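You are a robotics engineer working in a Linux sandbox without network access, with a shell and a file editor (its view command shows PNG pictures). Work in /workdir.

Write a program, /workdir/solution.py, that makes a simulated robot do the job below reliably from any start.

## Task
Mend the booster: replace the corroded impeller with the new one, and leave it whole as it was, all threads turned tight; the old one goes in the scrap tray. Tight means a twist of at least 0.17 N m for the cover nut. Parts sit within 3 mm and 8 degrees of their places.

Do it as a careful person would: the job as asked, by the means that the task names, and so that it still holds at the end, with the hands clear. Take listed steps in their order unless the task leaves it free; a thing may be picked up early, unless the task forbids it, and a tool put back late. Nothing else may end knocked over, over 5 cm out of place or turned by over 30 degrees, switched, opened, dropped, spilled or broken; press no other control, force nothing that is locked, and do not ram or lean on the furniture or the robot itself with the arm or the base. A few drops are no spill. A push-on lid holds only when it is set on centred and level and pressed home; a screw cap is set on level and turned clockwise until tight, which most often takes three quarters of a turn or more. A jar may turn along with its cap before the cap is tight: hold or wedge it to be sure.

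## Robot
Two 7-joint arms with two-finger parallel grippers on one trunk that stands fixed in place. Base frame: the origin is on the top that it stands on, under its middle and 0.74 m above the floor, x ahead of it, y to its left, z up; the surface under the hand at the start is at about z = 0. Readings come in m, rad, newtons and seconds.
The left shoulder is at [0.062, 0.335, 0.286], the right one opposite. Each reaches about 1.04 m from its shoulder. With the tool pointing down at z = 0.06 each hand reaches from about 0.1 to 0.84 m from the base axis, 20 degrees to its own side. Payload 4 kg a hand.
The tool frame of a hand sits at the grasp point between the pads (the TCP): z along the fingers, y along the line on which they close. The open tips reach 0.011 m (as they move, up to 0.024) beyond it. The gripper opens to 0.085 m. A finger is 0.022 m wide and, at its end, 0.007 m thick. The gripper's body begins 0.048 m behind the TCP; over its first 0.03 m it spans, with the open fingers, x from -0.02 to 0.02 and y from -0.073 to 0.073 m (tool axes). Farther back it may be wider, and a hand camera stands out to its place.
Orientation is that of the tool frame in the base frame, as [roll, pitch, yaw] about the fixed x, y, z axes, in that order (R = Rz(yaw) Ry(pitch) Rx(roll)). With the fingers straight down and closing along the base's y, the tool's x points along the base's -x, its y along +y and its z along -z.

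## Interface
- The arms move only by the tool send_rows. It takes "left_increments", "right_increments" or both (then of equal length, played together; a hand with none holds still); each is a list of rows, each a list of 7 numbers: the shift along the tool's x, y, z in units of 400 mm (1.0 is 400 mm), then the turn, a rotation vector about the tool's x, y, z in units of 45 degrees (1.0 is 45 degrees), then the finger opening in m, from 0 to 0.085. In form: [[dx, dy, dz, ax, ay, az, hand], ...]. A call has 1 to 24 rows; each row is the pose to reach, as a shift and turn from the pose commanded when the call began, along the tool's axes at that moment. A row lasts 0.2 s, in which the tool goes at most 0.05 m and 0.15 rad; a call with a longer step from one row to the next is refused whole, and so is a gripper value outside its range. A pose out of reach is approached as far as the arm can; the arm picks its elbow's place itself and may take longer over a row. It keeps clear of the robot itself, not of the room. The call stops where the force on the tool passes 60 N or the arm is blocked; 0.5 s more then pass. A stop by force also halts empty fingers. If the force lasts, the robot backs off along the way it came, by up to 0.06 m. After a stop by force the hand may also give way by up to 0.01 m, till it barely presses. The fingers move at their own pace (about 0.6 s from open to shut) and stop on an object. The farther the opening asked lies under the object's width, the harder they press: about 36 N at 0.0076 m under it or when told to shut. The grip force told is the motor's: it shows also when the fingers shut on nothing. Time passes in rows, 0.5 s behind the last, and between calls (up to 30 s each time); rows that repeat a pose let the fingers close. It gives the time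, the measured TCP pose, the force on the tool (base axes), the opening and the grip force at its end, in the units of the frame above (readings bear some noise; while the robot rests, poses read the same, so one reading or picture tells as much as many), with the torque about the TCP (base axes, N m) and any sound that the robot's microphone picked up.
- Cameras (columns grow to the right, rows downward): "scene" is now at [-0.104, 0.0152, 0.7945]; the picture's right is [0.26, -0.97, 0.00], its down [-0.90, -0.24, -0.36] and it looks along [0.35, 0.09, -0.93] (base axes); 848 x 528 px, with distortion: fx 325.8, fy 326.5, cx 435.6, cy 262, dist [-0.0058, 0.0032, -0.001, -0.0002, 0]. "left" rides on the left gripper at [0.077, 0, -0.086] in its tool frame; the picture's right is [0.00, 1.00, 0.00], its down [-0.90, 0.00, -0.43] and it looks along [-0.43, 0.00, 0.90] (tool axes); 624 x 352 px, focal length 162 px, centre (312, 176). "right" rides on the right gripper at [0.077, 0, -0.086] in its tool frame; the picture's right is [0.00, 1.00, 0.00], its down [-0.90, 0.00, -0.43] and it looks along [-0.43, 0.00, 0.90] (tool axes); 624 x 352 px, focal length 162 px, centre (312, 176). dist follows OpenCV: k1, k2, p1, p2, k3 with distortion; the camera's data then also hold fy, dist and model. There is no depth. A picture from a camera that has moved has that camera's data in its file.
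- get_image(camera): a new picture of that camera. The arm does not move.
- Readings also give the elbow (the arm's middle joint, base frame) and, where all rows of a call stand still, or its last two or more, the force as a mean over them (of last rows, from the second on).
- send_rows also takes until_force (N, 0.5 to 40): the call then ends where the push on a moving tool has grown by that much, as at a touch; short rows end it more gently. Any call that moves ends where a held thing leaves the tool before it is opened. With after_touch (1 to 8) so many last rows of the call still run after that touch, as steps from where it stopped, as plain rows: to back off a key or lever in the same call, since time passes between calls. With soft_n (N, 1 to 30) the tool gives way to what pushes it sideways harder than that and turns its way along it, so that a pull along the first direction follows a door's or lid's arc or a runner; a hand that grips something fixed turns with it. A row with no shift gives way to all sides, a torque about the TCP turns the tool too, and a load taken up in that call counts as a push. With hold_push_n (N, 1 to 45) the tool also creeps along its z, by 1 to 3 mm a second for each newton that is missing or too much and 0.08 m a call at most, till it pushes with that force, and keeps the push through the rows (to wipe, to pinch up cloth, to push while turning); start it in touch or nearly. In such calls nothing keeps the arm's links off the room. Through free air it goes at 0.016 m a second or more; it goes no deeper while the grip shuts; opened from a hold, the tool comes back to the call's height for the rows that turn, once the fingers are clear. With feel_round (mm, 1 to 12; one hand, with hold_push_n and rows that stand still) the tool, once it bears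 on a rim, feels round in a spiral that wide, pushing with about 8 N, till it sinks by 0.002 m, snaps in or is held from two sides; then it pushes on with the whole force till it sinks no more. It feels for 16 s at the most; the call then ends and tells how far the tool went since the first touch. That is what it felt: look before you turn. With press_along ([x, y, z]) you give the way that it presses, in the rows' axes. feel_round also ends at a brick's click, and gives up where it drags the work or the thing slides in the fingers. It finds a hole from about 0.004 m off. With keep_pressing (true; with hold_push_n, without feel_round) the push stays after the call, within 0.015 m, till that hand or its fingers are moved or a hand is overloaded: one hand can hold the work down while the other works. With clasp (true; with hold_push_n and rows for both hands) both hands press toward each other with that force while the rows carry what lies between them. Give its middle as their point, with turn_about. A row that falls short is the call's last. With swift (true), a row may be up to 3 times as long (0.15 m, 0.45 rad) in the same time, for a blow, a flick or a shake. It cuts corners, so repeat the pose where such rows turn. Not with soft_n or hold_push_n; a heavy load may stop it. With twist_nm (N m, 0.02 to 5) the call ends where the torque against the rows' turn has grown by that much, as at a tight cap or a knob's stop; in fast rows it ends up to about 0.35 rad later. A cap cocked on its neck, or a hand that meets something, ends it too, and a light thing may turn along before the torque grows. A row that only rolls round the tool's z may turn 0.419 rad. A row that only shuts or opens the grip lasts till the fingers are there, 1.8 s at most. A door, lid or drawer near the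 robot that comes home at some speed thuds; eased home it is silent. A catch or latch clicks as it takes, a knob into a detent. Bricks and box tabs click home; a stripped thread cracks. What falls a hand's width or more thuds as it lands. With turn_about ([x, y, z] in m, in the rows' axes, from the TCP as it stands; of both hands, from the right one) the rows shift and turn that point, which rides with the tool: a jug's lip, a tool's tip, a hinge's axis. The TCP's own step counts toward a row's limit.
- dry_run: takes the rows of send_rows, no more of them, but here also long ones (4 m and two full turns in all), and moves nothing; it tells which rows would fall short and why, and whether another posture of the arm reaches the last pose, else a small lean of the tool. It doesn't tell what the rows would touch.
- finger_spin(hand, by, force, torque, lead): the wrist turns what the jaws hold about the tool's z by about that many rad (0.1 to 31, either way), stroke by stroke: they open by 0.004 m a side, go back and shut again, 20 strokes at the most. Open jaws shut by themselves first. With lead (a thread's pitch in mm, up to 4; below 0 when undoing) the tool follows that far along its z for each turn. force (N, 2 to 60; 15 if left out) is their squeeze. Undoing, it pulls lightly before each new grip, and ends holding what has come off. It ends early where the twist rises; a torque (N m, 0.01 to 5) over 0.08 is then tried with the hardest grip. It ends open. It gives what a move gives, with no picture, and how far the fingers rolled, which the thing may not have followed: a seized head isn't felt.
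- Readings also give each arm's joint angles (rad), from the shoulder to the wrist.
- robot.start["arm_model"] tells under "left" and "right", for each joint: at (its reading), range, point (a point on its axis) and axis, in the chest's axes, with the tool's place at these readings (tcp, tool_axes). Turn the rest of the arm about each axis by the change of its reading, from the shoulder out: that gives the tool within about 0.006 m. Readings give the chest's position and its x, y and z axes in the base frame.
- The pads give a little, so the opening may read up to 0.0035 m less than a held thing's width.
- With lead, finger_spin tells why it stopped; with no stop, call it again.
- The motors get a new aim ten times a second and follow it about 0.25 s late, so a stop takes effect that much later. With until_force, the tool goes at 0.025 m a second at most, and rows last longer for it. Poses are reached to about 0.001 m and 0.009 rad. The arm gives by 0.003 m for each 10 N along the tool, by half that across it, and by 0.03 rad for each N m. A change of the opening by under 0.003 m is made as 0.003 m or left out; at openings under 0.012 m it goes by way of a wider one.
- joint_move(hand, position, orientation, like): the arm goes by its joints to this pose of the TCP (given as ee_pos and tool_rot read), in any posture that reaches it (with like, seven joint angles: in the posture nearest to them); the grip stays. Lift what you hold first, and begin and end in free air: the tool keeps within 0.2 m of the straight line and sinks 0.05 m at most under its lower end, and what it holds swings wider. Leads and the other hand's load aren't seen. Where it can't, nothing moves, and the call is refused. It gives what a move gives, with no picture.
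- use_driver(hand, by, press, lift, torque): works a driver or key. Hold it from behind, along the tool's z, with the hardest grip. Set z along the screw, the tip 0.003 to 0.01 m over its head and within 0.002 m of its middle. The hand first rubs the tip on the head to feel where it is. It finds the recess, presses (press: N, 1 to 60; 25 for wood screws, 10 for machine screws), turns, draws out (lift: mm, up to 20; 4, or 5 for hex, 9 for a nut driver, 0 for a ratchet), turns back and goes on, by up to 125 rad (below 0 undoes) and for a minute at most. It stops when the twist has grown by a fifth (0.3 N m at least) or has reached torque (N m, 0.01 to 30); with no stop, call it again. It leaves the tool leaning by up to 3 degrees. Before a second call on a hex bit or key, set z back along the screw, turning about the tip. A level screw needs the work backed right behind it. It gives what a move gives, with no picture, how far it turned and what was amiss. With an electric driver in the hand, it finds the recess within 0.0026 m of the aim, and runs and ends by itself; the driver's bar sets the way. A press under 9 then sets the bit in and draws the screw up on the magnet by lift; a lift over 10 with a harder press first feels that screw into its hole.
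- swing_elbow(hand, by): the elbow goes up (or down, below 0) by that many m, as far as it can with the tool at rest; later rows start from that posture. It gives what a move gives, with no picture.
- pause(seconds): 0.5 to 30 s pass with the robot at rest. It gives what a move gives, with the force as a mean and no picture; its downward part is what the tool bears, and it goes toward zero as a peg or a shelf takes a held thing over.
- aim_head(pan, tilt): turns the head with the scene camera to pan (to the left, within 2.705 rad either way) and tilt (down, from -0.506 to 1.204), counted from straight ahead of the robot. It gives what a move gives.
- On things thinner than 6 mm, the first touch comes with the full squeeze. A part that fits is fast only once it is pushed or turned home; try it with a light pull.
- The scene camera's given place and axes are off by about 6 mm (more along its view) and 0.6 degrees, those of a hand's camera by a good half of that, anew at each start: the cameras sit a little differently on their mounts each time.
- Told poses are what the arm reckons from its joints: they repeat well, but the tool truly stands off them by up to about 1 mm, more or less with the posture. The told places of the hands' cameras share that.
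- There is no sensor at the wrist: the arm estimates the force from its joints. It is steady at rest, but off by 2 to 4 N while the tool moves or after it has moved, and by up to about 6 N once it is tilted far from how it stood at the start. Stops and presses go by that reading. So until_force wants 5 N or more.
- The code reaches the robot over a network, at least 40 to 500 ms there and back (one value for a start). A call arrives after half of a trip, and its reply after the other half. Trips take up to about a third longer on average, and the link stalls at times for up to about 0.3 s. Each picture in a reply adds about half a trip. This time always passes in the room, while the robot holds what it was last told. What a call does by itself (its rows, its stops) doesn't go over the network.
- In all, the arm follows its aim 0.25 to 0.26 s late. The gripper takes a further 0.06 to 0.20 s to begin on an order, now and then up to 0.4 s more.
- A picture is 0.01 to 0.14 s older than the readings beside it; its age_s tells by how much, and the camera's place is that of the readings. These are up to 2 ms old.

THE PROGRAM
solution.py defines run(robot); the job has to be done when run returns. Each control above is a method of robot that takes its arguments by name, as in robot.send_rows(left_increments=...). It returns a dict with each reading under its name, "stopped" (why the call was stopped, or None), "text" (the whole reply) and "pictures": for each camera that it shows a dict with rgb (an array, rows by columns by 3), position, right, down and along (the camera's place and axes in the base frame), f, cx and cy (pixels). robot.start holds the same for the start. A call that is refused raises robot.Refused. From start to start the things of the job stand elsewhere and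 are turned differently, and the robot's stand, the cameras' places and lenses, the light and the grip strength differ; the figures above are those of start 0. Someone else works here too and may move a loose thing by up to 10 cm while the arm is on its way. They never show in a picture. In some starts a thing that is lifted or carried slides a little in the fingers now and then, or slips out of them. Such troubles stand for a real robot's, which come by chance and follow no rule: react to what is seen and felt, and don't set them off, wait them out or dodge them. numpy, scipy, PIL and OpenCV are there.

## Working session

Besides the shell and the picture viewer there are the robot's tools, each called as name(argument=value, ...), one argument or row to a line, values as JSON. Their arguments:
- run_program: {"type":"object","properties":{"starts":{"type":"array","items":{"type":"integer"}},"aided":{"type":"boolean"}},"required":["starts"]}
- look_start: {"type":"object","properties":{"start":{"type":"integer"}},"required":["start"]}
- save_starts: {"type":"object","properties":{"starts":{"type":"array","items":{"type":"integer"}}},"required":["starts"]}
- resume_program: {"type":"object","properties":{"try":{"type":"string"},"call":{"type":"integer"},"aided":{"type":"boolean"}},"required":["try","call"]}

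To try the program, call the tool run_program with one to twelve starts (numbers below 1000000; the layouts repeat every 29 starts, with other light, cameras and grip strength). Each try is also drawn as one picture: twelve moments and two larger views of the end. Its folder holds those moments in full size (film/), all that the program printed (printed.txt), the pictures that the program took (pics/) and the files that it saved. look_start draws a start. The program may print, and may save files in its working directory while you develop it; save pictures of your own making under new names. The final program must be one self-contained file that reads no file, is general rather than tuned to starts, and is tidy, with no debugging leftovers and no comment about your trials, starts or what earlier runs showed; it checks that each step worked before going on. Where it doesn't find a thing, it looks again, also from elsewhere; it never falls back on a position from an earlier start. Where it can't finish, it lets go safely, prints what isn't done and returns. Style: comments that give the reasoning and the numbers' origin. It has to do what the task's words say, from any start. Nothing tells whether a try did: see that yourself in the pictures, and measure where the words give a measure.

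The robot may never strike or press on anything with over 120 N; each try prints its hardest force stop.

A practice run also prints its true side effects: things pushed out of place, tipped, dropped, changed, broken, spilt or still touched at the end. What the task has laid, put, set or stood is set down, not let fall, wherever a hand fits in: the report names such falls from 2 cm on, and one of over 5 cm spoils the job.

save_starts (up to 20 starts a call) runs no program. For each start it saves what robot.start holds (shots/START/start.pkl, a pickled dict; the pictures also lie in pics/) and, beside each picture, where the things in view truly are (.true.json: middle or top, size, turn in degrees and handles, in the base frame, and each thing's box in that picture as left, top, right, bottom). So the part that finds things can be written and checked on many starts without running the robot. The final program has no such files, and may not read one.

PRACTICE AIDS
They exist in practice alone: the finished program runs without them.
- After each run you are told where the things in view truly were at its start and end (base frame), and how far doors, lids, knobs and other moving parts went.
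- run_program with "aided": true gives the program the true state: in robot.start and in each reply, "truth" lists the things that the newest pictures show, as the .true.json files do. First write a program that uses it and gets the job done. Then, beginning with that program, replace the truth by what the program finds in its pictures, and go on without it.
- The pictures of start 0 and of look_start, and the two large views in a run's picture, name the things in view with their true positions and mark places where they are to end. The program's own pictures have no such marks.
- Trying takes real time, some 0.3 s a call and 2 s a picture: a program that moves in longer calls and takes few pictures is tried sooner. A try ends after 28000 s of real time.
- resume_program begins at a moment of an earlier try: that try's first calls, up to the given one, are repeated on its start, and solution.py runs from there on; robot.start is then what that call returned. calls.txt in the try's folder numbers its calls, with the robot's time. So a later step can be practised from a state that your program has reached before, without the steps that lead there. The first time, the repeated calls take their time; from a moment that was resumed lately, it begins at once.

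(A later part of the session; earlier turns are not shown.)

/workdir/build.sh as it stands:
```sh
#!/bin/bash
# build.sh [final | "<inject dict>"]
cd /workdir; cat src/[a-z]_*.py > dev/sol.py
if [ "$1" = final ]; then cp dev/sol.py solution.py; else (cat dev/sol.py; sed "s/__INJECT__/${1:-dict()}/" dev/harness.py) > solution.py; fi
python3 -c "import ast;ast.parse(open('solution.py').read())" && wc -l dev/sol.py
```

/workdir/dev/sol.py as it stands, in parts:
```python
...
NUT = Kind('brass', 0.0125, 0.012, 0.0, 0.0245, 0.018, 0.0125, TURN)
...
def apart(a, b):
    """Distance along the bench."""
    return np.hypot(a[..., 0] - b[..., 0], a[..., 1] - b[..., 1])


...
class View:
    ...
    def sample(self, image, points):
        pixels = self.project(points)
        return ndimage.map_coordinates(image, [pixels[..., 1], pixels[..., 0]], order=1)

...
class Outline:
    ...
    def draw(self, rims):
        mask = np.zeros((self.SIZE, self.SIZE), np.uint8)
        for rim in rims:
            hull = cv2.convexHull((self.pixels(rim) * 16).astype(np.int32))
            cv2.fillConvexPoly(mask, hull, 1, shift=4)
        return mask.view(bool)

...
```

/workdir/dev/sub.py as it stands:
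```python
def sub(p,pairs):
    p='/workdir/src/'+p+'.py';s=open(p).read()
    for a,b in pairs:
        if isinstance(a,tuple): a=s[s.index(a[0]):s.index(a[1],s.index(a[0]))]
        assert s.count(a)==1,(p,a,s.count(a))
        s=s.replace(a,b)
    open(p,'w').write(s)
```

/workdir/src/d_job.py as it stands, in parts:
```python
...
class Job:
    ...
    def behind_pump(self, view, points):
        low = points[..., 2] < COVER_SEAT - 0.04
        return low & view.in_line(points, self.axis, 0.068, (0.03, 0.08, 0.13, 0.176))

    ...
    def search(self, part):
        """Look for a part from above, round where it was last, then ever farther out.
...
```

```bash
cd /workdir; cp -r src dev/src_031; cat dev/sub.py; python3 - <<'E'
import sys; sys.path.insert(0,'dev')
from sub import sub
sub('d_job',[
("""    def search_cells(self, part, floors):
""","""    def could_rest(self, points):
        \"\"\"The bench ends just behind the robot, and only the pump holds things up high.\"\"\"
        low = points[..., 2] < 0.1
        return (points[..., 0] > -0.12) & (low | (apart(points, self.axis) < 0.12))

    def search_cells(self, part, floors):
"""),
("""        visible = view.sample(view.open, cells) * ~self.behind_pump(view, cells)
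        visible[cells[..., 0] < -0.12] = 0     # the bench ends just behind the robot
""","""        visible = view.sample(view.open, cells)
        visible[self.behind_pump(view, cells) | ~self.could_rest(cells)] = 0
"""),
("""        Returns whether it was found. The part itself matches by 0.6 to 1.3 in a plain view,
        its picture on a leaflet by 0.45 at most; a poor match counts if there is no better.
""","""        Returns whether it was found. A part matches by 0.6 to 1.3 in plain view, and by
        as little as 0.25 where other things half hide it, which counts if there is no better.
"""),
("scores, misses, best, found = [], [], 0.3, None","scores, misses, best, found = [], [], 0.2, None"),
("                if match > best:\n","                if match > best and self.could_rest(guess.centre):\n"),
("            if kind is not NUT and (askew > 0.35 or abs(left) > 0.7 and not by_disc):\n",
 "            if kind is not NUT and not by_disc and (askew > 0.35 or abs(left) > 0.7):\n"),
("""        if abs(arm.width - width) > 0.007:
""","""        # A disc that is taken askew may swing round till the pads lie on its faces.
        if not part.kind.width - 0.007 < arm.width < width + 0.007:
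"""),
])
E
./build.sh "dict(corroded=1,max=1,span=(0.13,0.21),tail=0.0,seed=5)"; grep -h "fit_lie" runs/0[23]*/log.txt | sed 's/.*>,\([0-9.-]*\)) base \([0-9.]*\) \(.*\)/\1 \2 \3/' | awk '$1<0.56' | sort -n | cut -c1-110 | tail -70
```

```text
def sub(p,pairs):
    p='/workdir/src/'+p+'.py';s=open(p).read()
    for a,b in pairs:
        if isinstance(a,tuple): a=s[s.index(a[0]):s.index(a[1],s.index(a[0]))]
        assert s.count(a)==1,(p,a,s.count(a))
        s=s.replace(a,b)
    open(p,'w').write(s)
1581 dev/sol.py
0.388 0.1249 TRUE d=[ -6.   -2.3 -12.2] yaw -90.0 tilt 0 8.3s
0.388 0.1355 TRUE d=[-1.5  2.1 -7.6] yaw -90.0 tilt 0 11.3s
0.389 0.1331 TRUE d=[  0.5   1.4 -11. ] yaw -90.0 tilt 0 8.2s
0.390 0.1453 TRUE d=[-1.9 -1.9 -3.6] yaw -90.0 tilt 0 9.1s
0.391 0.1461 TRUE d=[-0.9 -2.1 -1.9] yaw -90.0 tilt 0 8.4s
0.392 0.1282 TRUE d=[-2.2 -3.2 -6.9] yaw -90.0 tilt 0 8.0s
0.392 0.1343 TRUE d=[ 0.4 -1.5 -7.2] yaw -90.0 tilt 0 8.0s
0.393 0.1160 TRUE d=[ -2.4 -10.9 -15.7] yaw -90.0 tilt 0 8.9s
0.393 0.1282 TRUE d=[-3.8 -1.2 -8.7] yaw -90.0 tilt 0 8.2s
0.394 0.1252 TRUE d=[ 1.6 -3.8 -9.9] yaw -90.0 tilt 0 8.3s
0.394 0.1289 TRUE d=[ -0.8   4.5 -12.1] yaw -90.0 tilt 0 8.9s
0.395 0.1280 TRUE d=[-2.   1.  -9.4] yaw -90.0 tilt 0 7.9s
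0.395 0.1311 TRUE d=[ 0.8 -2.3 -7.9] yaw -90.0 tilt 0 8.4s
0.396 0.0000 TRUE d=[ 1.1  1.2 -1. ] yaw 168.0 tilt 138 2.4s
0.396 0.1172 TRUE d=[  0.2  -9.5 -13.5] yaw -90.0 tilt 0 7.9s
0.398 0.1223 TRUE d=[ -1.3  -9.2 -11.7] yaw -90.0 tilt 0 12.0s
0.399 0.1203 TRUE d=[  0.   -7.6 -10.3] yaw -90.0 tilt 0 8.8s
0.400 0.1250 TRUE d=[  0.7  -3.2 -10. ] yaw -90.0 tilt 0 8.2s
0.400 0.1258 TRUE d=[-0.7 -8.8 -8. ] yaw -90.0 tilt 0 8.4s
0.400 0.1452 TRUE d=[-0.2 -0.9 -4.4] yaw -90.0 tilt 0 8.3s
0.403 0.1311 TRUE d=[-2.8  1.2 -7.8] yaw -90.0 tilt 0 9.4s
0.403 0.2072 no truth 1.6s
0.406 0.1476 TRUE d=[-1.3 -2.1 -1.3] yaw -90.0 tilt 0 7.8s
0.407 0.1232 TRUE d=[-0.6 -4.7 -9.6] yaw -90.0 tilt 0 8.2s
0.408 0.1364 TRUE d=[ 4.8 -9.2 -6.2] yaw -90.0 tilt 0 8.5s
0.409 0.1313 TRUE d=[-2.6 -0.2 -8.1] yaw -90.0 tilt 0 8.9s
0.409 0.1360 TRUE d=[-1.1  0.4 -5.1] yaw -90.0 tilt 0 9.0s
0.410 0.0000 TRUE d=[-0.2  0.3 -1.4] yaw 168.0 tilt 138 2.5s
0.411 0.1451 TRUE d=[ 1.  -1.  -4.1] yaw -90.0 tilt 0 7.8s
0.411 0.1466 TRUE d=[ 0.1 -1.8 -1.8] yaw -90.0 tilt 0 8.2s
0.412 0.1305 TRUE d=[-3.7  2.2 -8.4] yaw -90.0 tilt 0 8.1s
0.414 0.1261 TRUE d=[ 1.2 -3.5 -8.8] yaw -90.0 tilt 0 8.9s
0.419 0.1338 TRUE d=[-1.8  0.1 -7.5] yaw -90.0 tilt 0 9.1s
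0.421 0.1466 TRUE d=[ 1.6 -0.6 -2. ] yaw -90.0 tilt 0 8.0s
0.421 0.1475 TRUE d=[ 0.7 -1.3 -1.9] yaw -90.0 tilt 0 10.7s
0.429 0.1249 TRUE d=[ 1.4 -3.5 -8.2] yaw -90.0 tilt 0 8.5s
0.441 0.0000 TRUE d=[-0.1  1.4  1.7] yaw -135.0 tilt 37 2.4s
0.441 0.0000 TRUE d=[-0.3  1.4  1.8] yaw -135.0 tilt 37 1.7s
0.453 0.0000 TRUE d=[-0.3 -1.   0.3] yaw 101.0 tilt 90 2.3s
0.460 0.0000 TRUE d=[-2.  -0.4  0.8] yaw 166.0 tilt 138 1.3s
0.465 0.0000 TRUE d=[0.6 0.6 1.6] yaw -135.0 tilt 37 2.4s
0.475 0.1273 TRUE d=[ 4.1  0.1 -8. ] yaw -90.0 tilt 0 7.7s
0.476 0.1260 TRUE d=[ 3.2 -3.8 -9.6] yaw -90.0 tilt 0 7.5s
0.478 0.0000 TRUE d=[ 0.1  1.2 -1.8] yaw 168.0 tilt 138 2.1s
0.478 0.0000 TRUE d=[1.1 1.4 1.9] yaw -135.0 tilt 37 2.4s
0.478 0.1438 TRUE d=[-0.1  0.1 -3.6] yaw -90.0 tilt 0 7.8s
0.479 0.0000 TRUE d=[0.6 1.  1.8] yaw -135.0 tilt 37 3.0s
0.482 0.1299 TRUE d=[ 0.7 -2.7 -9.2] yaw -90.0 tilt 0 7.1s
0.483 0.1261 TRUE d=[-3.4  5.5 -7.9] yaw -90.0 tilt 0 8.9s
0.485 0.1275 TRUE d=[-3.3 -1.8 -8.8] yaw -90.0 tilt 0 7.8s
0.489 0.1239 TRUE d=[ -4.6  -0.6 -10.7] yaw -90.0 tilt 0 12.7s
0.492 0.1254 TRUE d=[-4.3 -0.  -9.8] yaw -90.0 tilt 0 9.3s
0.498 0.1242 TRUE d=[  0.5  -3.3 -10.9] yaw -90.0 tilt 0 9.1s
0.503 0.1270 TRUE d=[ 0.5 -4.2 -8.5] yaw -90.0 tilt 0 8.3s
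0.504 0.1286 TRUE d=[-0.6  2.7 -5.2] yaw -90.0 tilt 0 8.0s
0.505 0.1124 TRUE d=[  4.6   3.3 -13.2] yaw -90.0 tilt 0 7.7s
0.507 0.1295 TRUE d=[-2.5  0.  -8.7] yaw -90.0 tilt 0 8.4s
0.513 0.1259 TRUE d=[ -2.7  -1.1 -10.2] yaw -90.0 tilt 0 12.5s
0.515 0.1239 TRUE d=[  1.2  -3.3 -10.7] yaw -90.0 tilt 0 7.6s
0.516 0.1170 TRUE d=[ -9.7   4.3 -16.2] yaw -90.0 tilt 0 8.4s
0.516 0.1218 TRUE d=[ -4.8  -1.6 -11. ] yaw -90.0 tilt 0 7.7s
0.516 0.1233 TRUE d=[-0.6 -5.8 -9.4] yaw -90.0 tilt 0 8.5s
0.518 0.1174 TRUE d=[  0.6  -6.9 -11.7] yaw -90.0 tilt 0 8.6s
0.519 0.1224 TRUE d=[  0.4  -3.6 -11.2] yaw -90.0 tilt 0 7.7s
0.520 0.1280 TRUE d=[-3.9 -2.  -8.7] yaw -90.0 tilt 0 8.1s
0.525 0.1165 TRUE d=[ -0.1  -7.9 -11.1] yaw -90.0 tilt 0 7.6s
0.541 0.1217 TRUE d=[ -8.9   5.2 -10.8] yaw -90.0 tilt 0 8.4s
0.548 0.0000 TRUE d=[ 1.9  1.1 -0.8] yaw -65.0 tilt 90 3.1s
0.557 0.1183 TRUE d=[ -8.2  -9.1 -16. ] yaw -90.0 tilt 0 7.7s
0.557 0.2159 no truth 2.0s
```

```bash
cd /workdir; for f in runs/0{1[6-9],2?,3?}_*/log.txt; do grep -h " fit_lie" $f 2>/dev/null| grep -v "<cover" | sed "s|^|$(echo $f | cut -c6-17) |"; done | python3 -c "
import sys,re
for l in sys.stdin:
    m=re.search(r'fit_lie (\d) \(<([a-z ]+) \[(.*?)\].*>,([0-9.-]+)\) base ([0-9.]+) (.*)',l)
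    if not m: continue
    s=float(m[4]);d=re.search(r'd=\[(.*?)\]',m[6]);far=not d or max(abs(float(x)) for x in d[1].split())>10
    if 0.12<s<0.36 or far and s>0.12: print(l[:12],m[1],m[2],m[3],s,m[5],m[6][:45])
" | sort -u | cut -c1-140 | head -60
```

```text
021_start11/ 3 first nut -0.2361 -0.2634  0.2051 0.267 0.1941 TRUE d=[-513.1 -186.4   38.1] yaw -90.0 tilt 
021_start11/ 3 first nut -0.2834 -0.2858  0.1646 0.268 0.1536 TRUE d=[-560.4 -208.8   -2.4] yaw -90.0 tilt 
021_start2/l 3 third nut  0.3833 -0.0889  0.0118 0.157 0.0018 TRUE d=[-0.7  3.1  2.8] yaw 18.0 tilt 0 1.9s
021_start2/l 4 third nut  0.3839 -0.0897  0.0135 0.138 0.0033 TRUE d=[-0.1  2.3  4.5] yaw 18.0 tilt 0 2.0s
021_start2/l 4 third nut  0.391  -0.1256  0.0131 0.176 0.0025 TRUE d=[-0.   4.4  4.1] yaw -60.0 tilt 0 2.1s
021_start2/l 4 third nut  0.3914 -0.1258  0.0135 0.179 0.0029 TRUE d=[0.4 4.2 4.5] yaw -60.0 tilt 0 2.0s
025_start70/ 3 corroded impeller 0.2078 0.0815 0.0181 0.267 0.0000 TRUE d=[-2.2  0.5  2.1] yaw 166.0 tilt 138 1.
025_start70/ 3 corroded impeller 0.2079 0.0807 0.0168 0.279 0.0000 TRUE d=[-2.1 -0.3  0.8] yaw 166.0 tilt 138 1.
025_start70/ 3 corroded impeller 0.2081 0.0809 0.0176 0.348 0.0000 TRUE d=[-1.9 -0.1  1.6] yaw 166.0 tilt 138 1.
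025_start70/ 4 corroded impeller 0.2635 0.1188 0.1273 0.169 0.1123 TRUE d=[ 53.5  37.8 111.3] yaw 166.0 tilt 138
028_start91/ 3 second nut 0.3273 0.0233 0.013  0.264 0.0001 TRUE d=[4.3 2.3 0. ] yaw -65.0 tilt 90 3.0s
031_start116 4 corroded impeller 0.203  0.0569 0.0241 0.708 0.0121 TRUE d=[ -0.   -1.1 -15.9] yaw -104.0 tilt 0 
031_start118 3 corroded impeller 0.2352 0.0651 0.017  0.943 0.0000 no truth 3.5s
031_start118 3 corroded impeller 0.2383 0.0537 0.0164 1.203 0.0000 no truth 3.6s
031_start124 3 corroded impeller 0.2762 0.3137 0.2281 0.403 0.2072 no truth 1.6s
031_start124 3 corroded impeller 0.3222 0.2847 0.2274 0.557 0.2159 no truth 2.0s
031_start137 3 corroded impeller 0.2371 0.6967 0.0187 0.251 0.0000 TRUE d=[-0.9  1.7  2.7] yaw 131.0 tilt 138 3.
031_start137 3 corroded impeller 0.2372 0.6963 0.0174 0.271 0.0000 TRUE d=[-0.8  1.3  1.4] yaw 131.0 tilt 138 3.
031_start137 3 corroded impeller 0.2373 0.697  0.0179 0.272 0.0000 TRUE d=[-0.7  2.   1.9] yaw 131.0 tilt 138 1.
031_start137 4 corroded impeller 0.2375 0.6959 0.0183 0.286 0.0000 TRUE d=[-0.5  0.9  2.3] yaw 131.0 tilt 138 4.
031_start137 4 corroded impeller 0.2384 0.6972 0.0184 0.238 0.0000 TRUE d=[0.4 2.2 2.4] yaw 131.0 tilt 138 3.0s
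031_start137 4 corroded impeller 0.2555 0.0817 0.0295 0.161 0.0000 no truth 2.2s
```

run_program(
  starts=[122,137,124,118],
  aided=true,
)

```text
start 122: the program ran to its end; ended at 1470 s after 787 calls; force stops 0; side effects: booster scrap was pushed out of place; booster worn was dropped, not set down; picture: runs/033_start122/film.png
truly, at the start (base frame, m): new impeller middle [0.003, -0.126, 0.012], turned 123.0 degrees; pump cover middle [0.189, -0.08, 0.166], turned -90.0 degrees; cover nut middle [0.227, -0.127, 0.167], turned -90.0 degrees; cover nut middle [0.227, -0.033, 0.167], turned -90.0 degrees; cover nut middle [0.146, -0.08, 0.167], turned -90.0 degrees; booster scrap top [0.21, 0.12, 0.004], turned -90.0 degrees; leaflet middle [0.396, 0.036, 0.133], turned -94.0 degrees; thumb nut middle [0.289, -0.392, 0.008], turned -90.0 degrees; thumb nut middle [0.232, -0.392, 0.008], turned -90.0 degrees; thumb nut middle [0.346, -0.392, 0.008], turned -90.0 degrees
truly, at the end (base frame, m): pump cover middle [0.19, -0.08, 0.166], turned -90.0 degrees; cover nut middle [0.227, -0.127, 0.167], turned 18.0 degrees; cover nut middle [0.227, -0.033, 0.167], turned -62.0 degrees; cover nut middle [0.146, -0.08, 0.167], turned 117.0 degrees; corroded impeller middle [0.245, 0.16, 0.016], turned 31.0 degrees; booster scrap top [0.227, 0.174, 0.004], turned -62.0 degrees; white slat middle [0.365, -0.535, 0.033], turned -90.0 degrees; green slat middle [0.323, -0.535, 0.033], turned -90.0 degrees; thumb nut middle [0.346, -0.392, 0.008], turned -90.0 degrees; white slat middle [0.281, -0.535, 0.033], turned -90.0 degrees; thumb nut middle [0.289, -0.392, 0.008], turned -90.0 degrees; white slat middle [0.239, -0.535, 0.033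], turned -90.0 degrees; thumb nut middle [0.232, -0.392, 0.008], turned -90.0 degrees
INJ 251 corroded impeller slipped out of the hand; 292 corroded impeller slipped out of the hand; 335 corroded impeller slipped out of the hand; 378 corroded impeller slipped out of the hand; 422 corroded impeller slipped out of the hand; 514 new impeller slid in the fingers; The booster is mended.
clock 1469.7

start 137: the program ran to its end; ended at 1007 s after 417 calls; force stops 0; side effects: booster worn was dropped, not set down; picture: runs/033_start137/film.png
truly, at the start (base frame, m): new impeller middle [0.214, 0.366, 0.012], turned 13.0 degrees; pump cover middle [0.24, 0.57, 0.166], turned -90.0 degrees; cover nut middle [0.277, 0.523, 0.167], turned -90.0 degrees; cover nut middle [0.277, 0.617, 0.167], turned -90.0 degrees; cover nut middle [0.196, 0.57, 0.167], turned -90.0 degrees; booster scrap top [0.26, 0.77, 0.004], turned -90.0 degrees; green slat middle [0.373, 0.115, 0.033], turned -90.0 degrees; white slat middle [0.415, 0.115, 0.033], turned -90.0 degrees; white slat middle [0.331, 0.115, 0.033], turned -90.0 degrees; white slat middle [0.289, 0.115, 0.033], turned -90.0 degrees; green slat middle [0.247, 0.115, 0.033], turned -90.0 degrees; slat board middle [0.31, 0.115, 0.009], turned -90.0 degrees; white slat middle [0.205, 0.115, 0.033], turned -90.0 degrees; scrap tray middle [0.26, 0.77, 0.014], turned -90.0 degrees
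truly, at the end (base frame, m): pump cover middle [0.24, 0.571, 0.166], turned -90.0 degrees; cover nut middle [0.277, 0.523, 0.167], turned 72.0 degrees; cover nut middle [0.277, 0.617, 0.167], turned 84.0 degrees; cover nut middle [0.196, 0.57, 0.167], turned 150.0 degrees; corroded impeller middle [0.24, 0.794, 0.02], turned 107.0 degrees; booster scrap top [0.26, 0.77, 0.004], turned -90.0 degrees
INJ 198 corroded impeller slipped out of the hand; The booster is mended.
clock 1006.5

start 124: the program ran to its end; ended at 1155 s after 560 calls; force stops 0; side effects: booster worn was dropped, not set down; picture: runs/033_start124/film.png
truly, at the start (base frame, m): new impeller middle [0.09, -0.181, 0.012], turned 21.0 degrees; pump cover middle [0.239, -0.13, 0.166], turned -90.0 degrees; cover nut middle [0.277, -0.177, 0.167], turned -90.0 degrees; cover nut middle [0.277, -0.083, 0.167], turned -90.0 degrees; cover nut middle [0.196, -0.13, 0.167], turned -90.0 degrees; booster scrap top [0.26, 0.07, 0.004], turned -90.0 degrees; leaflet middle [0.562, 0.074, 0.133], turned -91.0 degrees; green slat middle [0.373, -0.585, 0.033], turned -90.0 degrees; white slat middle [0.415, -0.585, 0.033], turned -90.0 degrees; white slat middle [0.331, -0.585, 0.033], turned -90.0 degrees; white slat middle [0.289, -0.585, 0.033], turned -90.0 degrees; thumb nut middle [0.396, -0.442, 0.008], turned -90.0 degrees; thumb nut middle [0.339, -0.442, 0.008], turned -90.0 degrees; green slat middle [0.247, -0.585, 0.033], turned -90.0 degrees; slat board middle [0.31, -0.585, 0.009], turned -90.0 degrees; thumb nut middle [0.282, -0.442, 0.008], turned -90.0 degrees
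truly, at the end (base frame, m): pump cover middle [0.24, -0.13, 0.166], turned -90.0 degrees; cover nut middle [0.277, -0.177, 0.167], turned 81.0 degrees; cover nut middle [0.277, -0.083, 0.167], turned 48.0 degrees; cover nut middle [0.196, -0.13, 0.167], turned 172.0 degrees; corroded impeller middle [0.247, 0.054, 0.016], turned -113.0 degrees; booster scrap top [0.26, 0.07, 0.004], turned -90.0 degrees; thumb nut middle [0.396, -0.442, 0.008], turned -90.0 degrees; thumb nut middle [0.339, -0.442, 0.008], turned -90.0 degrees; green slat middle [0.373, -0.585, 0.033], turned -90.0 degrees; white slat middle [0.415, -0.585, 0.033], turned -90.0 degrees; white slat middle [0.331, -0.585, 0.033], turned -90.0 degrees; thumb nut middle [0.282, -0.442, 0.008], turned -90.0 degrees; white slat middle [0.289, -0.585, 0.033], turned -90.0 degrees; green slat middle [0.247, -0.585, 0.033], turned -90.0 degrees; thumb nut middle [0.225, -0.442, 0.008], turned -90.0 degrees
INJ 197 corroded impeller slipped out of the hand; 292 first nut is not between the fingers; 436 third nut slipped out of the hand; The booster is mended.
clock 1155.5

start 118: the program ran to its end; ended at 837 s after 487 calls; force stops 0; side effects: none; picture: runs/033_start118/film.png
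truly, at the start (base frame, m): new impeller middle [0.309, -0.196, 0.012], turned -3.0 degrees; pump cover middle [0.239, -0.03, 0.166], turned -90.0 degrees; cover nut middle [0.277, -0.077, 0.167], turned -90.0 degrees; cover nut middle [0.277, 0.017, 0.167], turned -90.0 degrees; cover nut middle [0.196, -0.03, 0.167], turned -90.0 degrees; booster scrap top [0.26, 0.17, 0.004], turned -90.0 degrees; leaflet middle [0.485, 0.202, 0.133], turned -96.0 degrees; thumb nut middle [0.339, -0.342, 0.008], turned -90.0 degrees; thumb nut middle [0.282, -0.342, 0.008], turned -90.0 degrees; thumb nut middle [0.396, -0.342, 0.008], turned -90.0 degrees; thumb nut middle [0.225, -0.342, 0.008], turned -90.0 degrees; scrap tray middle [0.26, 0.17, 0.014], turned -90.0 degrees
truly, at the end (base frame, m): new impeller middle [0.309, -0.196, 0.012], turned -3.0 degrees; pump cover middle [0.24, -0.03, 0.166], turned -90.0 degrees; cover nut middle [0.458, 0.007, 0.012], turned -20.0 degrees; cover nut middle [0.277, 0.017, 0.167], turned -90.0 degrees; cover nut middle [0.39, -0.129, 0.009], turned -61.0 degrees; booster scrap top [0.26, 0.17, 0.004], turned -90.0 degrees; white slat middle [0.415, -0.485, 0.033], turned -90.0 degrees; green slat middle [0.373, -0.485, 0.033], turned -90.0 degrees; white slat middle [0.331, -0.485, 0.033], turned -90.0 degrees; white slat middle [0.289, -0.485, 0.033], turned -90.0 degrees; green slat middle [0.247, -0.485, 0.033], turned -90.0 degrees; leaflet middle [0.485, 0.202, 0.133], turned -96.0 degrees; thumb nut middle [0.396, -0.342, 0.008], turned -90.0 degrees; slat board middle [0.31, -0.485, 0.009], turned -90.0 degrees; thumb nut middle [0.339, -0.342, 0.008], turned -90.0 degrees; white slat middle [0.205, -0.485, 0.033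], turned -90.0 degrees
127 second nut slipped out of the hand; 304 second nut is lost or out of reach; 482 second nut is lost or out of reach; Stopped, as the second nut is lost or out of reach. Not done: take the second nut off; take the third nut off; take the cover off; lay the corroded impeller in the tray; fit the new impeller; fit the cover; screw the first nut tight; screw the second nut tight; screw the third nut tight
clock 837.2
```

```bash
cd /workdir; grep -E "fit_lie|plan_grasp|!!|search|dry" runs/033_start118/log.txt | cut -c1-200 | uniq | head -50; ls runs/033_start118/pics | sed -n '14,40p' | tr '\n' ' '
```

```text
 127  294.3    !! set_down Astray the second nut slipped out of the hand
 131  304.6  > search <second nut [ 0.4698 -0.1493  0.009 ] -74.4>
 163  345.8    fit_lie 4 (<second nut [0.4578 0.0034 0.0125] 11.4 axis [ 0.21  0.98 -0.03]>,-0.381) base 0.0000 TRUE d=[-0.2 -3.6  0.5] yaw -20.0 tilt 180 2.5s
 185  382.0    fit_lie 4 (<second nut [ 0.4229 -0.0253  0.009 ] 66.4 axis [ 0. -0.  1.]>,0.010) base 0.0000 TRUE d=[-35.1 -32.3  -3. ] yaw -20.0 tilt 180 2.2s
 218  427.8    fit_lie 4 (<second nut [0.4544 0.0133 0.0122] 71.2 axis [-0.18 -0.98  0.  ]>,-0.270) base 0.0000 TRUE d=[-3.6  6.3  0.2] yaw -20.0 tilt 180 2.7s
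 238  458.6  < search False 
 240  463.9  > search <second nut [ 0.4698 -0.1493  0.009 ] -74.4>
 270  503.2    fit_lie 4 (<second nut [0.46   0.0045 0.0123] 38.0 axis [-0.36  0.93 -0.  ]>,-0.128) base 0.0000 TRUE d=[ 2.  -2.5  0.3] yaw -20.0 tilt 180 2.3s
 295  541.2    fit_lie 4 (<second nut [0.4069 0.0251 0.0536] 95.7 axis [0. 0. 1.]>,-0.030) base 0.0446 TRUE d=[-51.1  18.1  41.6] yaw -20.0 tilt 180 5.2s
 304  559.0  < search False 
 304  559.0  !! retrieve Lost the second nut is lost or out of reach
 309  567.7  > search <second nut [ 0.4698 -0.1493  0.009 ] -74.4>
 340  607.4    fit_lie 4 (<second nut [0.4576 0.0033 0.0123] 63.5 axis [ 0.94  0.33 -0.01]>,-0.362) base 0.0000 TRUE d=[-0.4 -3.7  0.3] yaw -20.0 tilt 180 3.8s
 362  643.7    fit_lie 4 (<second nut [0.4552 0.0086 0.011 ] -33.3 axis [-0.16  0.06 -0.98]>,0.042) base 0.0000 TRUE d=[-2.8  1.6 -1. ] yaw -20.0 tilt 180 3.6s
 396  693.0    fit_lie 4 (<second nut [0.4543 0.0061 0.0122] 54.3 axis [ 0.15  0.99 -0.  ]>,-0.240) base 0.0000 TRUE d=[-3.7 -0.9  0.2] yaw -20.0 tilt 180 4.1s
 416  726.6  < search False 
 418  732.2  > search <second nut [ 0.4698 -0.1493  0.009 ] -74.4>
 448  771.5    fit_lie 4 (<second nut [0.46   0.0056 0.0122] 70.9 axis [-0.79  0.61  0.01]>,-0.131) base 0.0000 TRUE d=[ 2.  -1.4  0.2] yaw -20.0 tilt 180 3.8s
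 473  811.7    fit_lie 4 (<second nut [ 0.4133 -0.1197  0.086 ] 147.4 axis [ 0. -0.  1.]>,-0.030) base 0.0770 TRUE d=[23.3  9.3 77. ] yaw -61.0 tilt 0 2.2s
 482  826.2  < search False 
 482  826.2  !! retrieve Lost the second nut is lost or out of reach
024_right.png 028_right.json 028_right.png 033_right.json 033_right.png 036_right.json 036_right.png 040_right.json 040_right.png 044_right.json 044_right.png 047_right.json 047_right.png 168_right.json 168_right.png 172_right.json 172_right.png 177_right.json 177_right.png 182_right.json 182_right.png 188_right.json 188_right.png 192_right.json 192_right.png 197_right.json 197_right.png 
```

```bash
cd /workdir; awk '$1>=245 && $1<=470' runs/033_start122/log.txt | grep -E "fit_lie|< plan_grasp|!!|> grip|> lay|< spot|until_force|w 0\.0[0-5]" | cut -c1-190 | sed 's/q7.*el [0-9.]*//; s/Q \[.*//' | head -70
```

```text
 245  482.9   go r 1 [ 0.1995 -0.0796  0.2095] h1.572 F [0.3, -0.1, -1.6] Tz 0.06 w 0.0352 0.0   
 246  483.7   go r 1 [ 0.1998 -0.08    0.2094] h1.564 F [0.6, 0.1, -1.5] Tz 0.08 w 0.0352 0.1   
 247  486.1   go r 9 [ 0.1997 -0.0811  0.177 ] h1.564 F [1.0, -0.2, 1.9] Tz 0.14 w 0.0352 0.1  {'until_force': 10} 
 248  487.3   go r 1 [ 0.1997 -0.0811  0.1771] h1.564 F [1.1, -0.2, 2.0] Tz 0.14 w 0.0211 39.5   
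 249  489.1  go r 6 [ 0.1996 -0.081   0.207 ] h1.564 F [0.9, 1.0, -1.1] Tz -0.2 w 0.0211 39.8   
 249  489.1  > lay_in_tray
 251  493.1   !! lay_in_tray Astray the corroded impeller slipped out of the hand
 252  494.3  go r 1 [0.199  0.0947 0.2332] h1.270 F [2.0, -0.3, 0.4] Tz 0.01 w 0.0141 0.1   
 253  499.7   go r 20 [ 0.3954 -0.4296  0.4241] h-0.297 F [-1.7, 0.2, 1.6] Tz 0.13 w 0.0141 0.0   
 254  502.0   go r 0 [ 0.3952 -0.4301  0.4261] h-0.297 F [-1.3, 0.4, 0.6] Tz -0.06 w 0.0141 0.1  {'jm': 1} 
 284  538.5    fit_lie 4 (<corroded impeller [0.1458 0.0485 0.0169] -8.9 axis [ 0.71 -0.04 -0.71]>,0.854) base 0.0000 TRUE d=[ 0.8 -0.5  0.9] yaw 155.0 tilt 138 3.0s
 285  538.5  < plan_grasp (([0.14  0.049 0.041] h0.73 l0.00),0.057) 
 286  546.7  > grip <corroded impeller [0.1458 0.0485 0.0169] 351.1 axis [ 0.71 -0.04 -0.71]> ([0.14  0.049 0.041] h0.73 l0.00) 0.057
 289  552.0   go r 16 [0.141  0.0487 0.0412] h0.738 F [0.0, -1.5, 1.8] Tz 0.05 w 0.077 0.1  {'until_force': 10} 
 290  553.2   go r 1 [0.1392 0.0528 0.0487] h0.744 F [-2.9, 0.1, 15.1] Tz 0.02 w 0.0211 39.9   
 290  553.2  > lay_in_tray
 292  556.7   go r 14 [0.1986 0.0943 0.2054] h1.255 F [0.0, 0.2, -2.5] Tz 0.02 w 0.0067 40.3   
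 292  556.7   !! lay_in_tray Astray the corroded impeller slipped out of the hand
 293  557.7  go r 1 [0.1986 0.0943 0.2056] h1.264 F [0.1, 0.3, -1.3] Tz 0.04 w 0.0207 0.0   heard: thud 
 294  562.2   go r 20 [ 0.3936 -0.4324  0.425 ] h-0.304 F [-0.5, 1.2, -0.3] Tz -0.05 w 0.0207 0.0   
 295  563.6   go r 0 [ 0.3959 -0.4307  0.4255] h-0.300 F [-1.6, 0.0, 0.5] Tz -0.13 w 0.0207 0.0  {'jm': 1} 
 325  602.3    fit_lie 4 (<corroded impeller [0.2172 0.1737 0.0197] 27.7 axis [-0.75 -0.25 -0.62]>,0.636) base 0.0000 TRUE d=[-0.8 -0.3 -0.3] yaw 145.0 tilt 137 2.3s
 328  602.3  < plan_grasp (([0.22  0.175 0.043] h0.33 l0.20),0.057) 
 329  610.7  > grip <corroded impeller [0.2172 0.1737 0.0197] 387.7 axis [-0.75 -0.25 -0.62]> ([0.22  0.175 0.043] h0.33 l0.20) 0.057
 332  615.8   go r 15 [0.2191 0.175  0.043 ] h0.325 F [-0.2, 0.1, 2.2] Tz 0.09 w 0.077 0.0  {'until_force': 10} 
 333  621.4   go r 1 [0.219  0.1757 0.0452] h0.326 F [-0.1, 0.3, 4.1] Tz 0.03 w 0.0592 40.2   
 333  621.4  > lay_in_tray
 335  625.9   !! lay_in_tray Astray the corroded impeller slipped out of the hand
 336  626.9  go r 1 [0.1996 0.0951 0.2124] h1.265 F [1.5, -1.1, 1.5] Tz 0.18 w 0.0141 0.0   
 337  632.2   go r 20 [ 0.3963 -0.4292  0.4265] h-0.291 F [1.3, -0.2, -1.5] Tz -0.07 w 0.0141 0.0   
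 338  633.2   go r 0 [ 0.3953 -0.4285  0.4258] h-0.291 F [1.5, -0.1, -1.0] Tz 0.01 w 0.0141 0.0  {'jm': 1} 
 368  671.8    fit_lie 4 (<corroded impeller [0.1728 0.1825 0.023 ] 25.1 axis [-0.07  0.08 -0.99]>,1.027) base 0.0104 TRUE d=[-1.2  0.5 -1. ] yaw -4.0 tilt 180 2.3s
 369  671.8  < plan_grasp (([0.173 0.182 0.049] h2.25 l0.00),0.057) 
 371  682.0  > grip <corroded impeller [0.1728 0.1825 0.023 ] 475.1 axis [-0.07  0.08 -0.99]> ([0.173 0.182 0.049] h2.25 l0.00) 0.057
 375  688.0   go r 15 [0.1734 0.1814 0.0497] h2.248 F [-1.1, 0.2, 0.8] Tz -0.06 w 0.0773 0.1  {'until_force': 10} 
 376  689.6   go r 1 [0.1734 0.1814 0.05  ] h2.248 F [-1.2, 0.1, 1.0] Tz -0.04 w 0.0562 39.4   
 376  689.6  > lay_in_tray
 378  691.5   !! lay_in_tray Astray the corroded impeller slipped out of the hand
 379  692.5  go r 1 [0.1732 0.1813 0.1664] h2.248 F [1.4, -0.9, -1.0] Tz 0.13 w 0.0141 0.0   
 380  697.4   go r 21 [ 0.3567 -0.2597  0.4252] h0.483 F [-1.1, 2.7, 0.5] Tz 0.14 w 0.0141 0.0   
 381  700.0   go r 6 [ 0.3953 -0.4292  0.4265] h-0.297 F [1.2, 1.6, -1.8] Tz 0.03 w 0.0141 0.1   
 382  701.6   go r 0 [ 0.3954 -0.4301  0.4254] h-0.297 F [0.9, 1.8, -1.1] Tz -0.05 w 0.0141 0.0  {'jm': 1} 
 412  741.0    fit_lie 4 (<corroded impeller [0.239  0.2078 0.0195] -4.8 axis [ 0.13  0.77 -0.62]>,0.737) base 0.0000 TRUE d=[ 0.   1.8 -0.5] yaw -170.0 tilt 139 2.8s
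 413  741.0  < plan_grasp (([0.238 0.202 0.043] h1.40 l0.00),0.057) 
 415  751.7  > grip <corroded impeller [0.239  0.2078 0.0195] 445.2 axis [ 0.13  0.77 -0.62]> ([0.238 0.202 0.043] h1.40 l0.00) 0.057
 419  757.8   go r 16 [0.2378 0.2014 0.0431] h1.405 F [0.3, 0.8, 1.0] Tz 0.23 w 0.077 0.1  {'until_force': 10} 
 420  759.3   go r 1 [0.237  0.2072 0.058 ] h1.405 F [-2.5, 1.0, 21.7] Tz -0.01 w 0.0189 40.0   
 420  759.3  > lay_in_tray
 422  763.0   go r 15 [0.1971 0.0926 0.201 ] h1.269 F [0.6, 0.0, -0.6] Tz 0.08 w 0.0067 39.5   
 422  763.0   !! lay_in_tray Astray the corroded impeller slipped out of the hand
 423  764.0  go r 1 [0.1972 0.0927 0.201 ] h1.269 F [0.6, -0.1, 0.7] Tz 0.07 w 0.0207 0.1   heard: thud 
 424  768.6   go r 20 [ 0.3961 -0.4311  0.4259] h-0.295 F [-0.2, 2.5, -0.4] Tz 0.1 w 0.0207 0.1   
 425  769.5   go r 0 [ 0.396  -0.4303  0.4262] h-0.293 F [-0.9, 1.7, -0.8] Tz 0.13 w 0.0207 0.1  {'jm': 1} 
 456  810.5    fit_lie 4 (<corroded impeller [0.2524 0.1934 0.0198] 12.3 axis [ 0.76 -0.19 -0.62]>,0.972) base 0.0003 TRUE d=[ 1.4 -0.6 -0.2] yaw 44.0 tilt 138 2.7s
 460  810.5  < plan_grasp (([0.24  0.196 0.042] h-0.24 l0.35),0.057) 
 461  818.6  > grip <corroded impeller [0.2524 0.1934 0.0198] 462.3 axis [ 0.76 -0.19 -0.62]> ([0.24  0.196 0.042] h-0.24 l0.35) 0.057
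 465  824.5   go r 15 [0.2407 0.1959 0.0424] h-0.242 F [0.7, -1.4, 3.7] Tz 0.1 w 0.0773 0.1  {'until_force': 10} 
 466  826.2   go r 1 [0.2399 0.1986 0.0458] h-0.233 F [0.7, 1.7, 5.8] Tz -0.02 w 0.057 39.6   
 466  826.2  > lay_in_tray
 468  831.1   go r 21 [0.2102 0.1206 0.2513] h0.887 F [1.2, 0.9, -1.0] Tz 0.11 w 0.0562 39.0   
 469  832.9   go r 6 [0.198  0.0953 0.2129] h1.267 F [-0.2, 0.9, -1.7] Tz 0.0 w 0.0562 38.2   
```

```bash
cd /workdir; for r in "290 293" "333 336" "376 379" "420 423"; do set -- $r; awk -v a=$1 -v b=$2 '$1>=a && $1<=b' runs/033_start122/log.txt | cut -c1-330 | sed 's/q7.*el [0-9.]*//; s/Q \[.*//'; echo; done; python3 -c "
from PIL import Image
import glob
fs=sorted(glob.glob('runs/033_start118/pics/*.png'));print([f[-14:-4] for f in fs])"
```

```text
 290  553.2   go r 1 [0.1392 0.0528 0.0487] h0.744 F [-2.9, 0.1, 15.1] Tz 0.02 w 0.0211 39.9   
 290  553.2  > lay_in_tray
 292  556.7   go r 14 [0.1986 0.0943 0.2054] h1.255 F [0.0, 0.2, -2.5] Tz 0.02 w 0.0067 40.3   
 292  556.7   !! lay_in_tray Astray the corroded impeller slipped out of the hand
 292  556.7 > back_off
 293  557.7  go r 1 [0.1986 0.0943 0.2056] h1.264 F [0.1, 0.3, -1.3] Tz 0.04 w 0.0207 0.0   heard: thud 
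 293  557.7  > park

 333  621.4   go r 1 [0.219  0.1757 0.0452] h0.326 F [-0.1, 0.3, 4.1] Tz 0.03 w 0.0592 40.2   
 333  621.4  > lay_in_tray
 335  625.9   go r 19 [0.1996 0.0951 0.2123] h1.265 F [1.5, -1.2, 1.8] Tz 0.15 w 0.0 30.9   heard: thud 
 335  625.9   !! lay_in_tray Astray the corroded impeller slipped out of the hand
 335  625.9 > back_off
 336  626.9  go r 1 [0.1996 0.0951 0.2124] h1.265 F [1.5, -1.1, 1.5] Tz 0.18 w 0.0141 0.0   
 336  626.9  > park

 376  689.6   go r 1 [0.1734 0.1814 0.05  ] h2.248 F [-1.2, 0.1, 1.0] Tz -0.04 w 0.0562 39.4   
 376  689.6  > lay_in_tray
 378  691.5   go r 18 [0.1736 0.1812 0.1665] h2.248 F [1.4, -0.6, -0.8] Tz 0.11 w 0.0 31.7   stopped in row 6 (right hand): the held thing left the tool; the commanded pose is now the measured one 
 378  691.5   !! lay_in_tray Astray the corroded impeller slipped out of the hand
 378  691.5 > back_off
 379  692.5  go r 1 [0.1732 0.1813 0.1664] h2.248 F [1.4, -0.9, -1.0] Tz 0.13 w 0.0141 0.0   
 379  692.5  > park

 420  759.3   go r 1 [0.237  0.2072 0.058 ] h1.405 F [-2.5, 1.0, 21.7] Tz -0.01 w 0.0189 40.0   
 420  759.3  > lay_in_tray
 422  763.0   go r 15 [0.1971 0.0926 0.201 ] h1.269 F [0.6, 0.0, -0.6] Tz 0.08 w 0.0067 39.5   
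 422  763.0   !! lay_in_tray Astray the corroded impeller slipped out of the hand
 422  763.0 > back_off
 423  764.0  go r 1 [0.1972 0.0927 0.201 ] h1.269 F [0.6, -0.1, 0.7] Tz 0.07 w 0.0207 0.1   heard: thud 
 423  764.0  > park

['s/000_left', '/000_right', '/000_scene', '/012_right', '/017_right', '/020_right', '/024_right', '/028_right', '/033_right', '/036_right', '/040_right', '/044_right', '/047_right', '/168_right', '/172_right', '/177_right', '/182_right', '/188_right', '/192_right', '/197_right', '/203_right', '/208_right', '/212_right', '/217_right', '/221_right', '/225_right', '/229_right', '/234_right', '/238_right', '/243_right', '/247_right', '/252_right', '/256_right', '/260_right', '/265_right', '/269_right', '/273_right', '/277_right', 's/285_left', 's/289_left', 's/293_left', 's/298_left', 's/302_left', 's/307_left', 's/311_left', 's/315_left', 's/319_left', 's/324_left', 's/328_left', 's/333_left', 's/337_left', 's/343_left', 's/347_left', '/357_right', '/361_right', '/365_right', '/371_right', '/375_right', '/379_right', '/384_right', '/390_right', '/395_right', '/399_right', '/403_right', '/407_right', '/413_right', '/417_right', '/421_right', '/425_right', '/430_right', '/434_right', '/439_right', '/443_right', '/447_right', '/451_right', '/455_right', '/459_right', '/464_right', 's/471_left', 's/475_left', 's/479_left', 's/484_left', 's/488_left', 's/493_left', 's/497_left', 's/501_left', 's/505_left', 's/509_left', 's/513_left', 's/519_left', 's/523_left', 's/528_left', 's/532_left']
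```

```bash
cd /workdir; cat dev/t15.py; awk '$1>=131 && $1<=165' runs/033_start118/log.txt | grep -E "pic|study" | cut -c1-150; python3 -c "
from PIL import Image
im=Image.new('RGB',(624*2,352*2))
for k,n in enumerate((188,192,197,203)):
    im.paste(Image.open('runs/033_start118/pics/%03d_right.png'%n),(624*(k%2),352*(k//2)))
im.save('v/a.png')"
```

```text
from lie import *
import time
def hidden(e,p,o):
    H=[(list(x.rims()),[]) for x in o]
    if p.kind is COVER:
        b=Bench(e['axis'],0.0,[],[]);H.append(([cylinder(at_height(c,0)+circle(r),0,t) for c,r,t in b.pump],[at_height(e['axis'],COVER_SEAT)+circle(0.036)]))
    return H
rows=[];sel=sys.argv[1]
for run,e,p,o,t,views in cases(*sys.argv[2:]):
    if sel not in p.name: continue
    V=views();H=e.get("hidden") or hidden(e,p,o);f,mt=fit_lie(V,p,H)
    c=np.array(t['centre'])
    print(run[4:],e['n'],'m%.2f'%mt,'d',np.round((f.centre-c)*1e3,1),'base %.1f'%(f.base*1e3),'tilt %.0f'%np.degrees(np.arccos(f.axis[2])),'az %.0f'%np.degrees(np.arctan2(f.axis[1],f.axis[0])),'TRUE',t.get('tilt'),t['yaw'])
    col=[]
    for v in (V+V)[:4]:
        im=crop(v,f.centre,1.5*p.kind.radius+0.004,96,f.rims());col.append(im)
    v=V[0];m=(v.colours[p.kind.colour]*190).astype(np.uint8);v.picture=dict(v.picture,rgb=np.dstack([m]*3));col.append(crop(v,f.centre,1.5*p.kind.radius+0.004,96,f.rims()))
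    rows.append(np.vstack(col))
cv2.imwrite('/workdir/v/a.png',np.hstack(rows[:15]))
 136  309.3   pic right
 140  313.6   pic right
 144  317.6   pic right
 144  317.6   > study <second nut [ 0.4698 -0.1493  0.009 ] -74.4> <second nut [0.4577 0.0059 0.009 ] 0.0>
 149  326.5    pic right
 154  333.8    pic right
 158  337.8    pic right
 163  345.8    pic right
 163  345.8   < study (<second nut [0.4578 0.0034 0.0125] 11.4 axis [ 0.21  0.98 -0.03]>,-0.381) 
```

View /workdir/v/a.png

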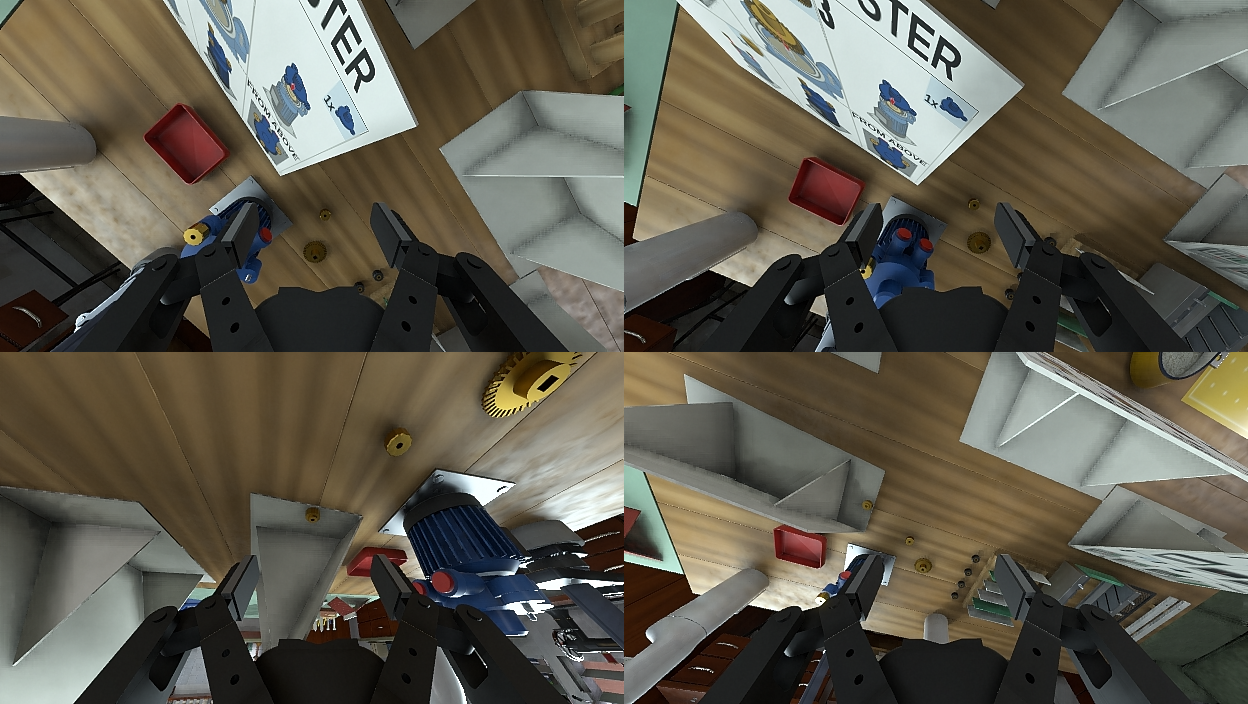

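```bash
cd /workdir; cat dev/lie.py; python3 - <<'E'
import sys; sys.path.insert(0,'dev')
from sub import sub
sub('b_see',[
("""        return self.weights[self.draw(rims)].sum() + abs(facing) * holes
""","""        match = self.weights[self.draw(rims)].sum() + abs(facing) * holes
        # A view that lacks the part may only be blocked, so it counts little against it.
        return max(match, 0.1 * match)
""")])
E
./build.sh; ls runs/*/lie.pkl | wc -l
```

```text
import sys;sys.path.insert(0,'/workdir/dev')
from data import *;from sol import *
np.set_printoptions(precision=3,suppress=True,linewidth=200)
def kind_of(n): return NUT if 'nut' in n else COVER if 'cover' in n else NEW_IMPELLER if 'new' in n else OLD_IMPELLER
def mk(d): return Part(d['name'],kind_of(d['name']),d['centre'],d['yaw'],d['tip'])
def cases(*runs):
    for r in runs:
        for d in sorted(glob.glob('/workdir/runs/%s*'%r)):
            if not os.path.exists(d+'/lie.pkl'): continue
            run=os.path.basename(d);T=dict(pickle.load(open(d+'/truths.pkl','rb')));seen=[]
            for e in pickle.load(open(d+'/lie.pkl','rb')):
                p=mk(e['part']);nm='cover nut' if p.kind is NUT else 'pump cover' if p.kind is COVER else p.name
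                ts=[t for c in e['calls'] for t in (T[c] or []) if t['name']==nm]
                t=min(ts,key=lambda t:np.linalg.norm(np.array(t['centre'])-p.centre)) if ts else None
                key=(nm,tuple(np.round(p.centre/0.012)),t and (t['yaw'],t.get('tilt')))
                if key in seen: continue
                seen.append(key)
                yield run,e,p,[mk(o) for o in e['others']],t,lambda e=e,run=run:[View(cpic(run,c),e['mount'],w) for c,w in zip(e['calls'],e['widths'])]
def crop(v,c,half,size=130,rims=None):
    px=v.project(c);h=half/np.linalg.norm(c-v.position)*v.focal[0];z=size/(2*h)
    M=np.array([[z,0,size/2-z*px[0]],[0,z,size/2-z*px[1]]]);im=cv2.warpAffine(v.picture['rgb'][...,::-1],M,(size,size),flags=cv2.INTER_CUBIC)
    im=np.clip(im*1.3,0,255).astype(np.uint8)
    if rims is not None:
        for r in rims: cv2.polylines(im,[cv2.convexHull(((v.project(r)-px)*z+size/2).astype(np.int32))],True,(255,0,255),1)
    return im
if __name__=='__main__':
    for run,e,p,o,t,views in cases(*sys.argv[1:]): print(run,e['n'],p.name,p.centre,len(e['calls']),t and (t['centre'],t['yaw'],t.get('tilt')),t and t.get('size'))
1583 dev/sol.py
87
```

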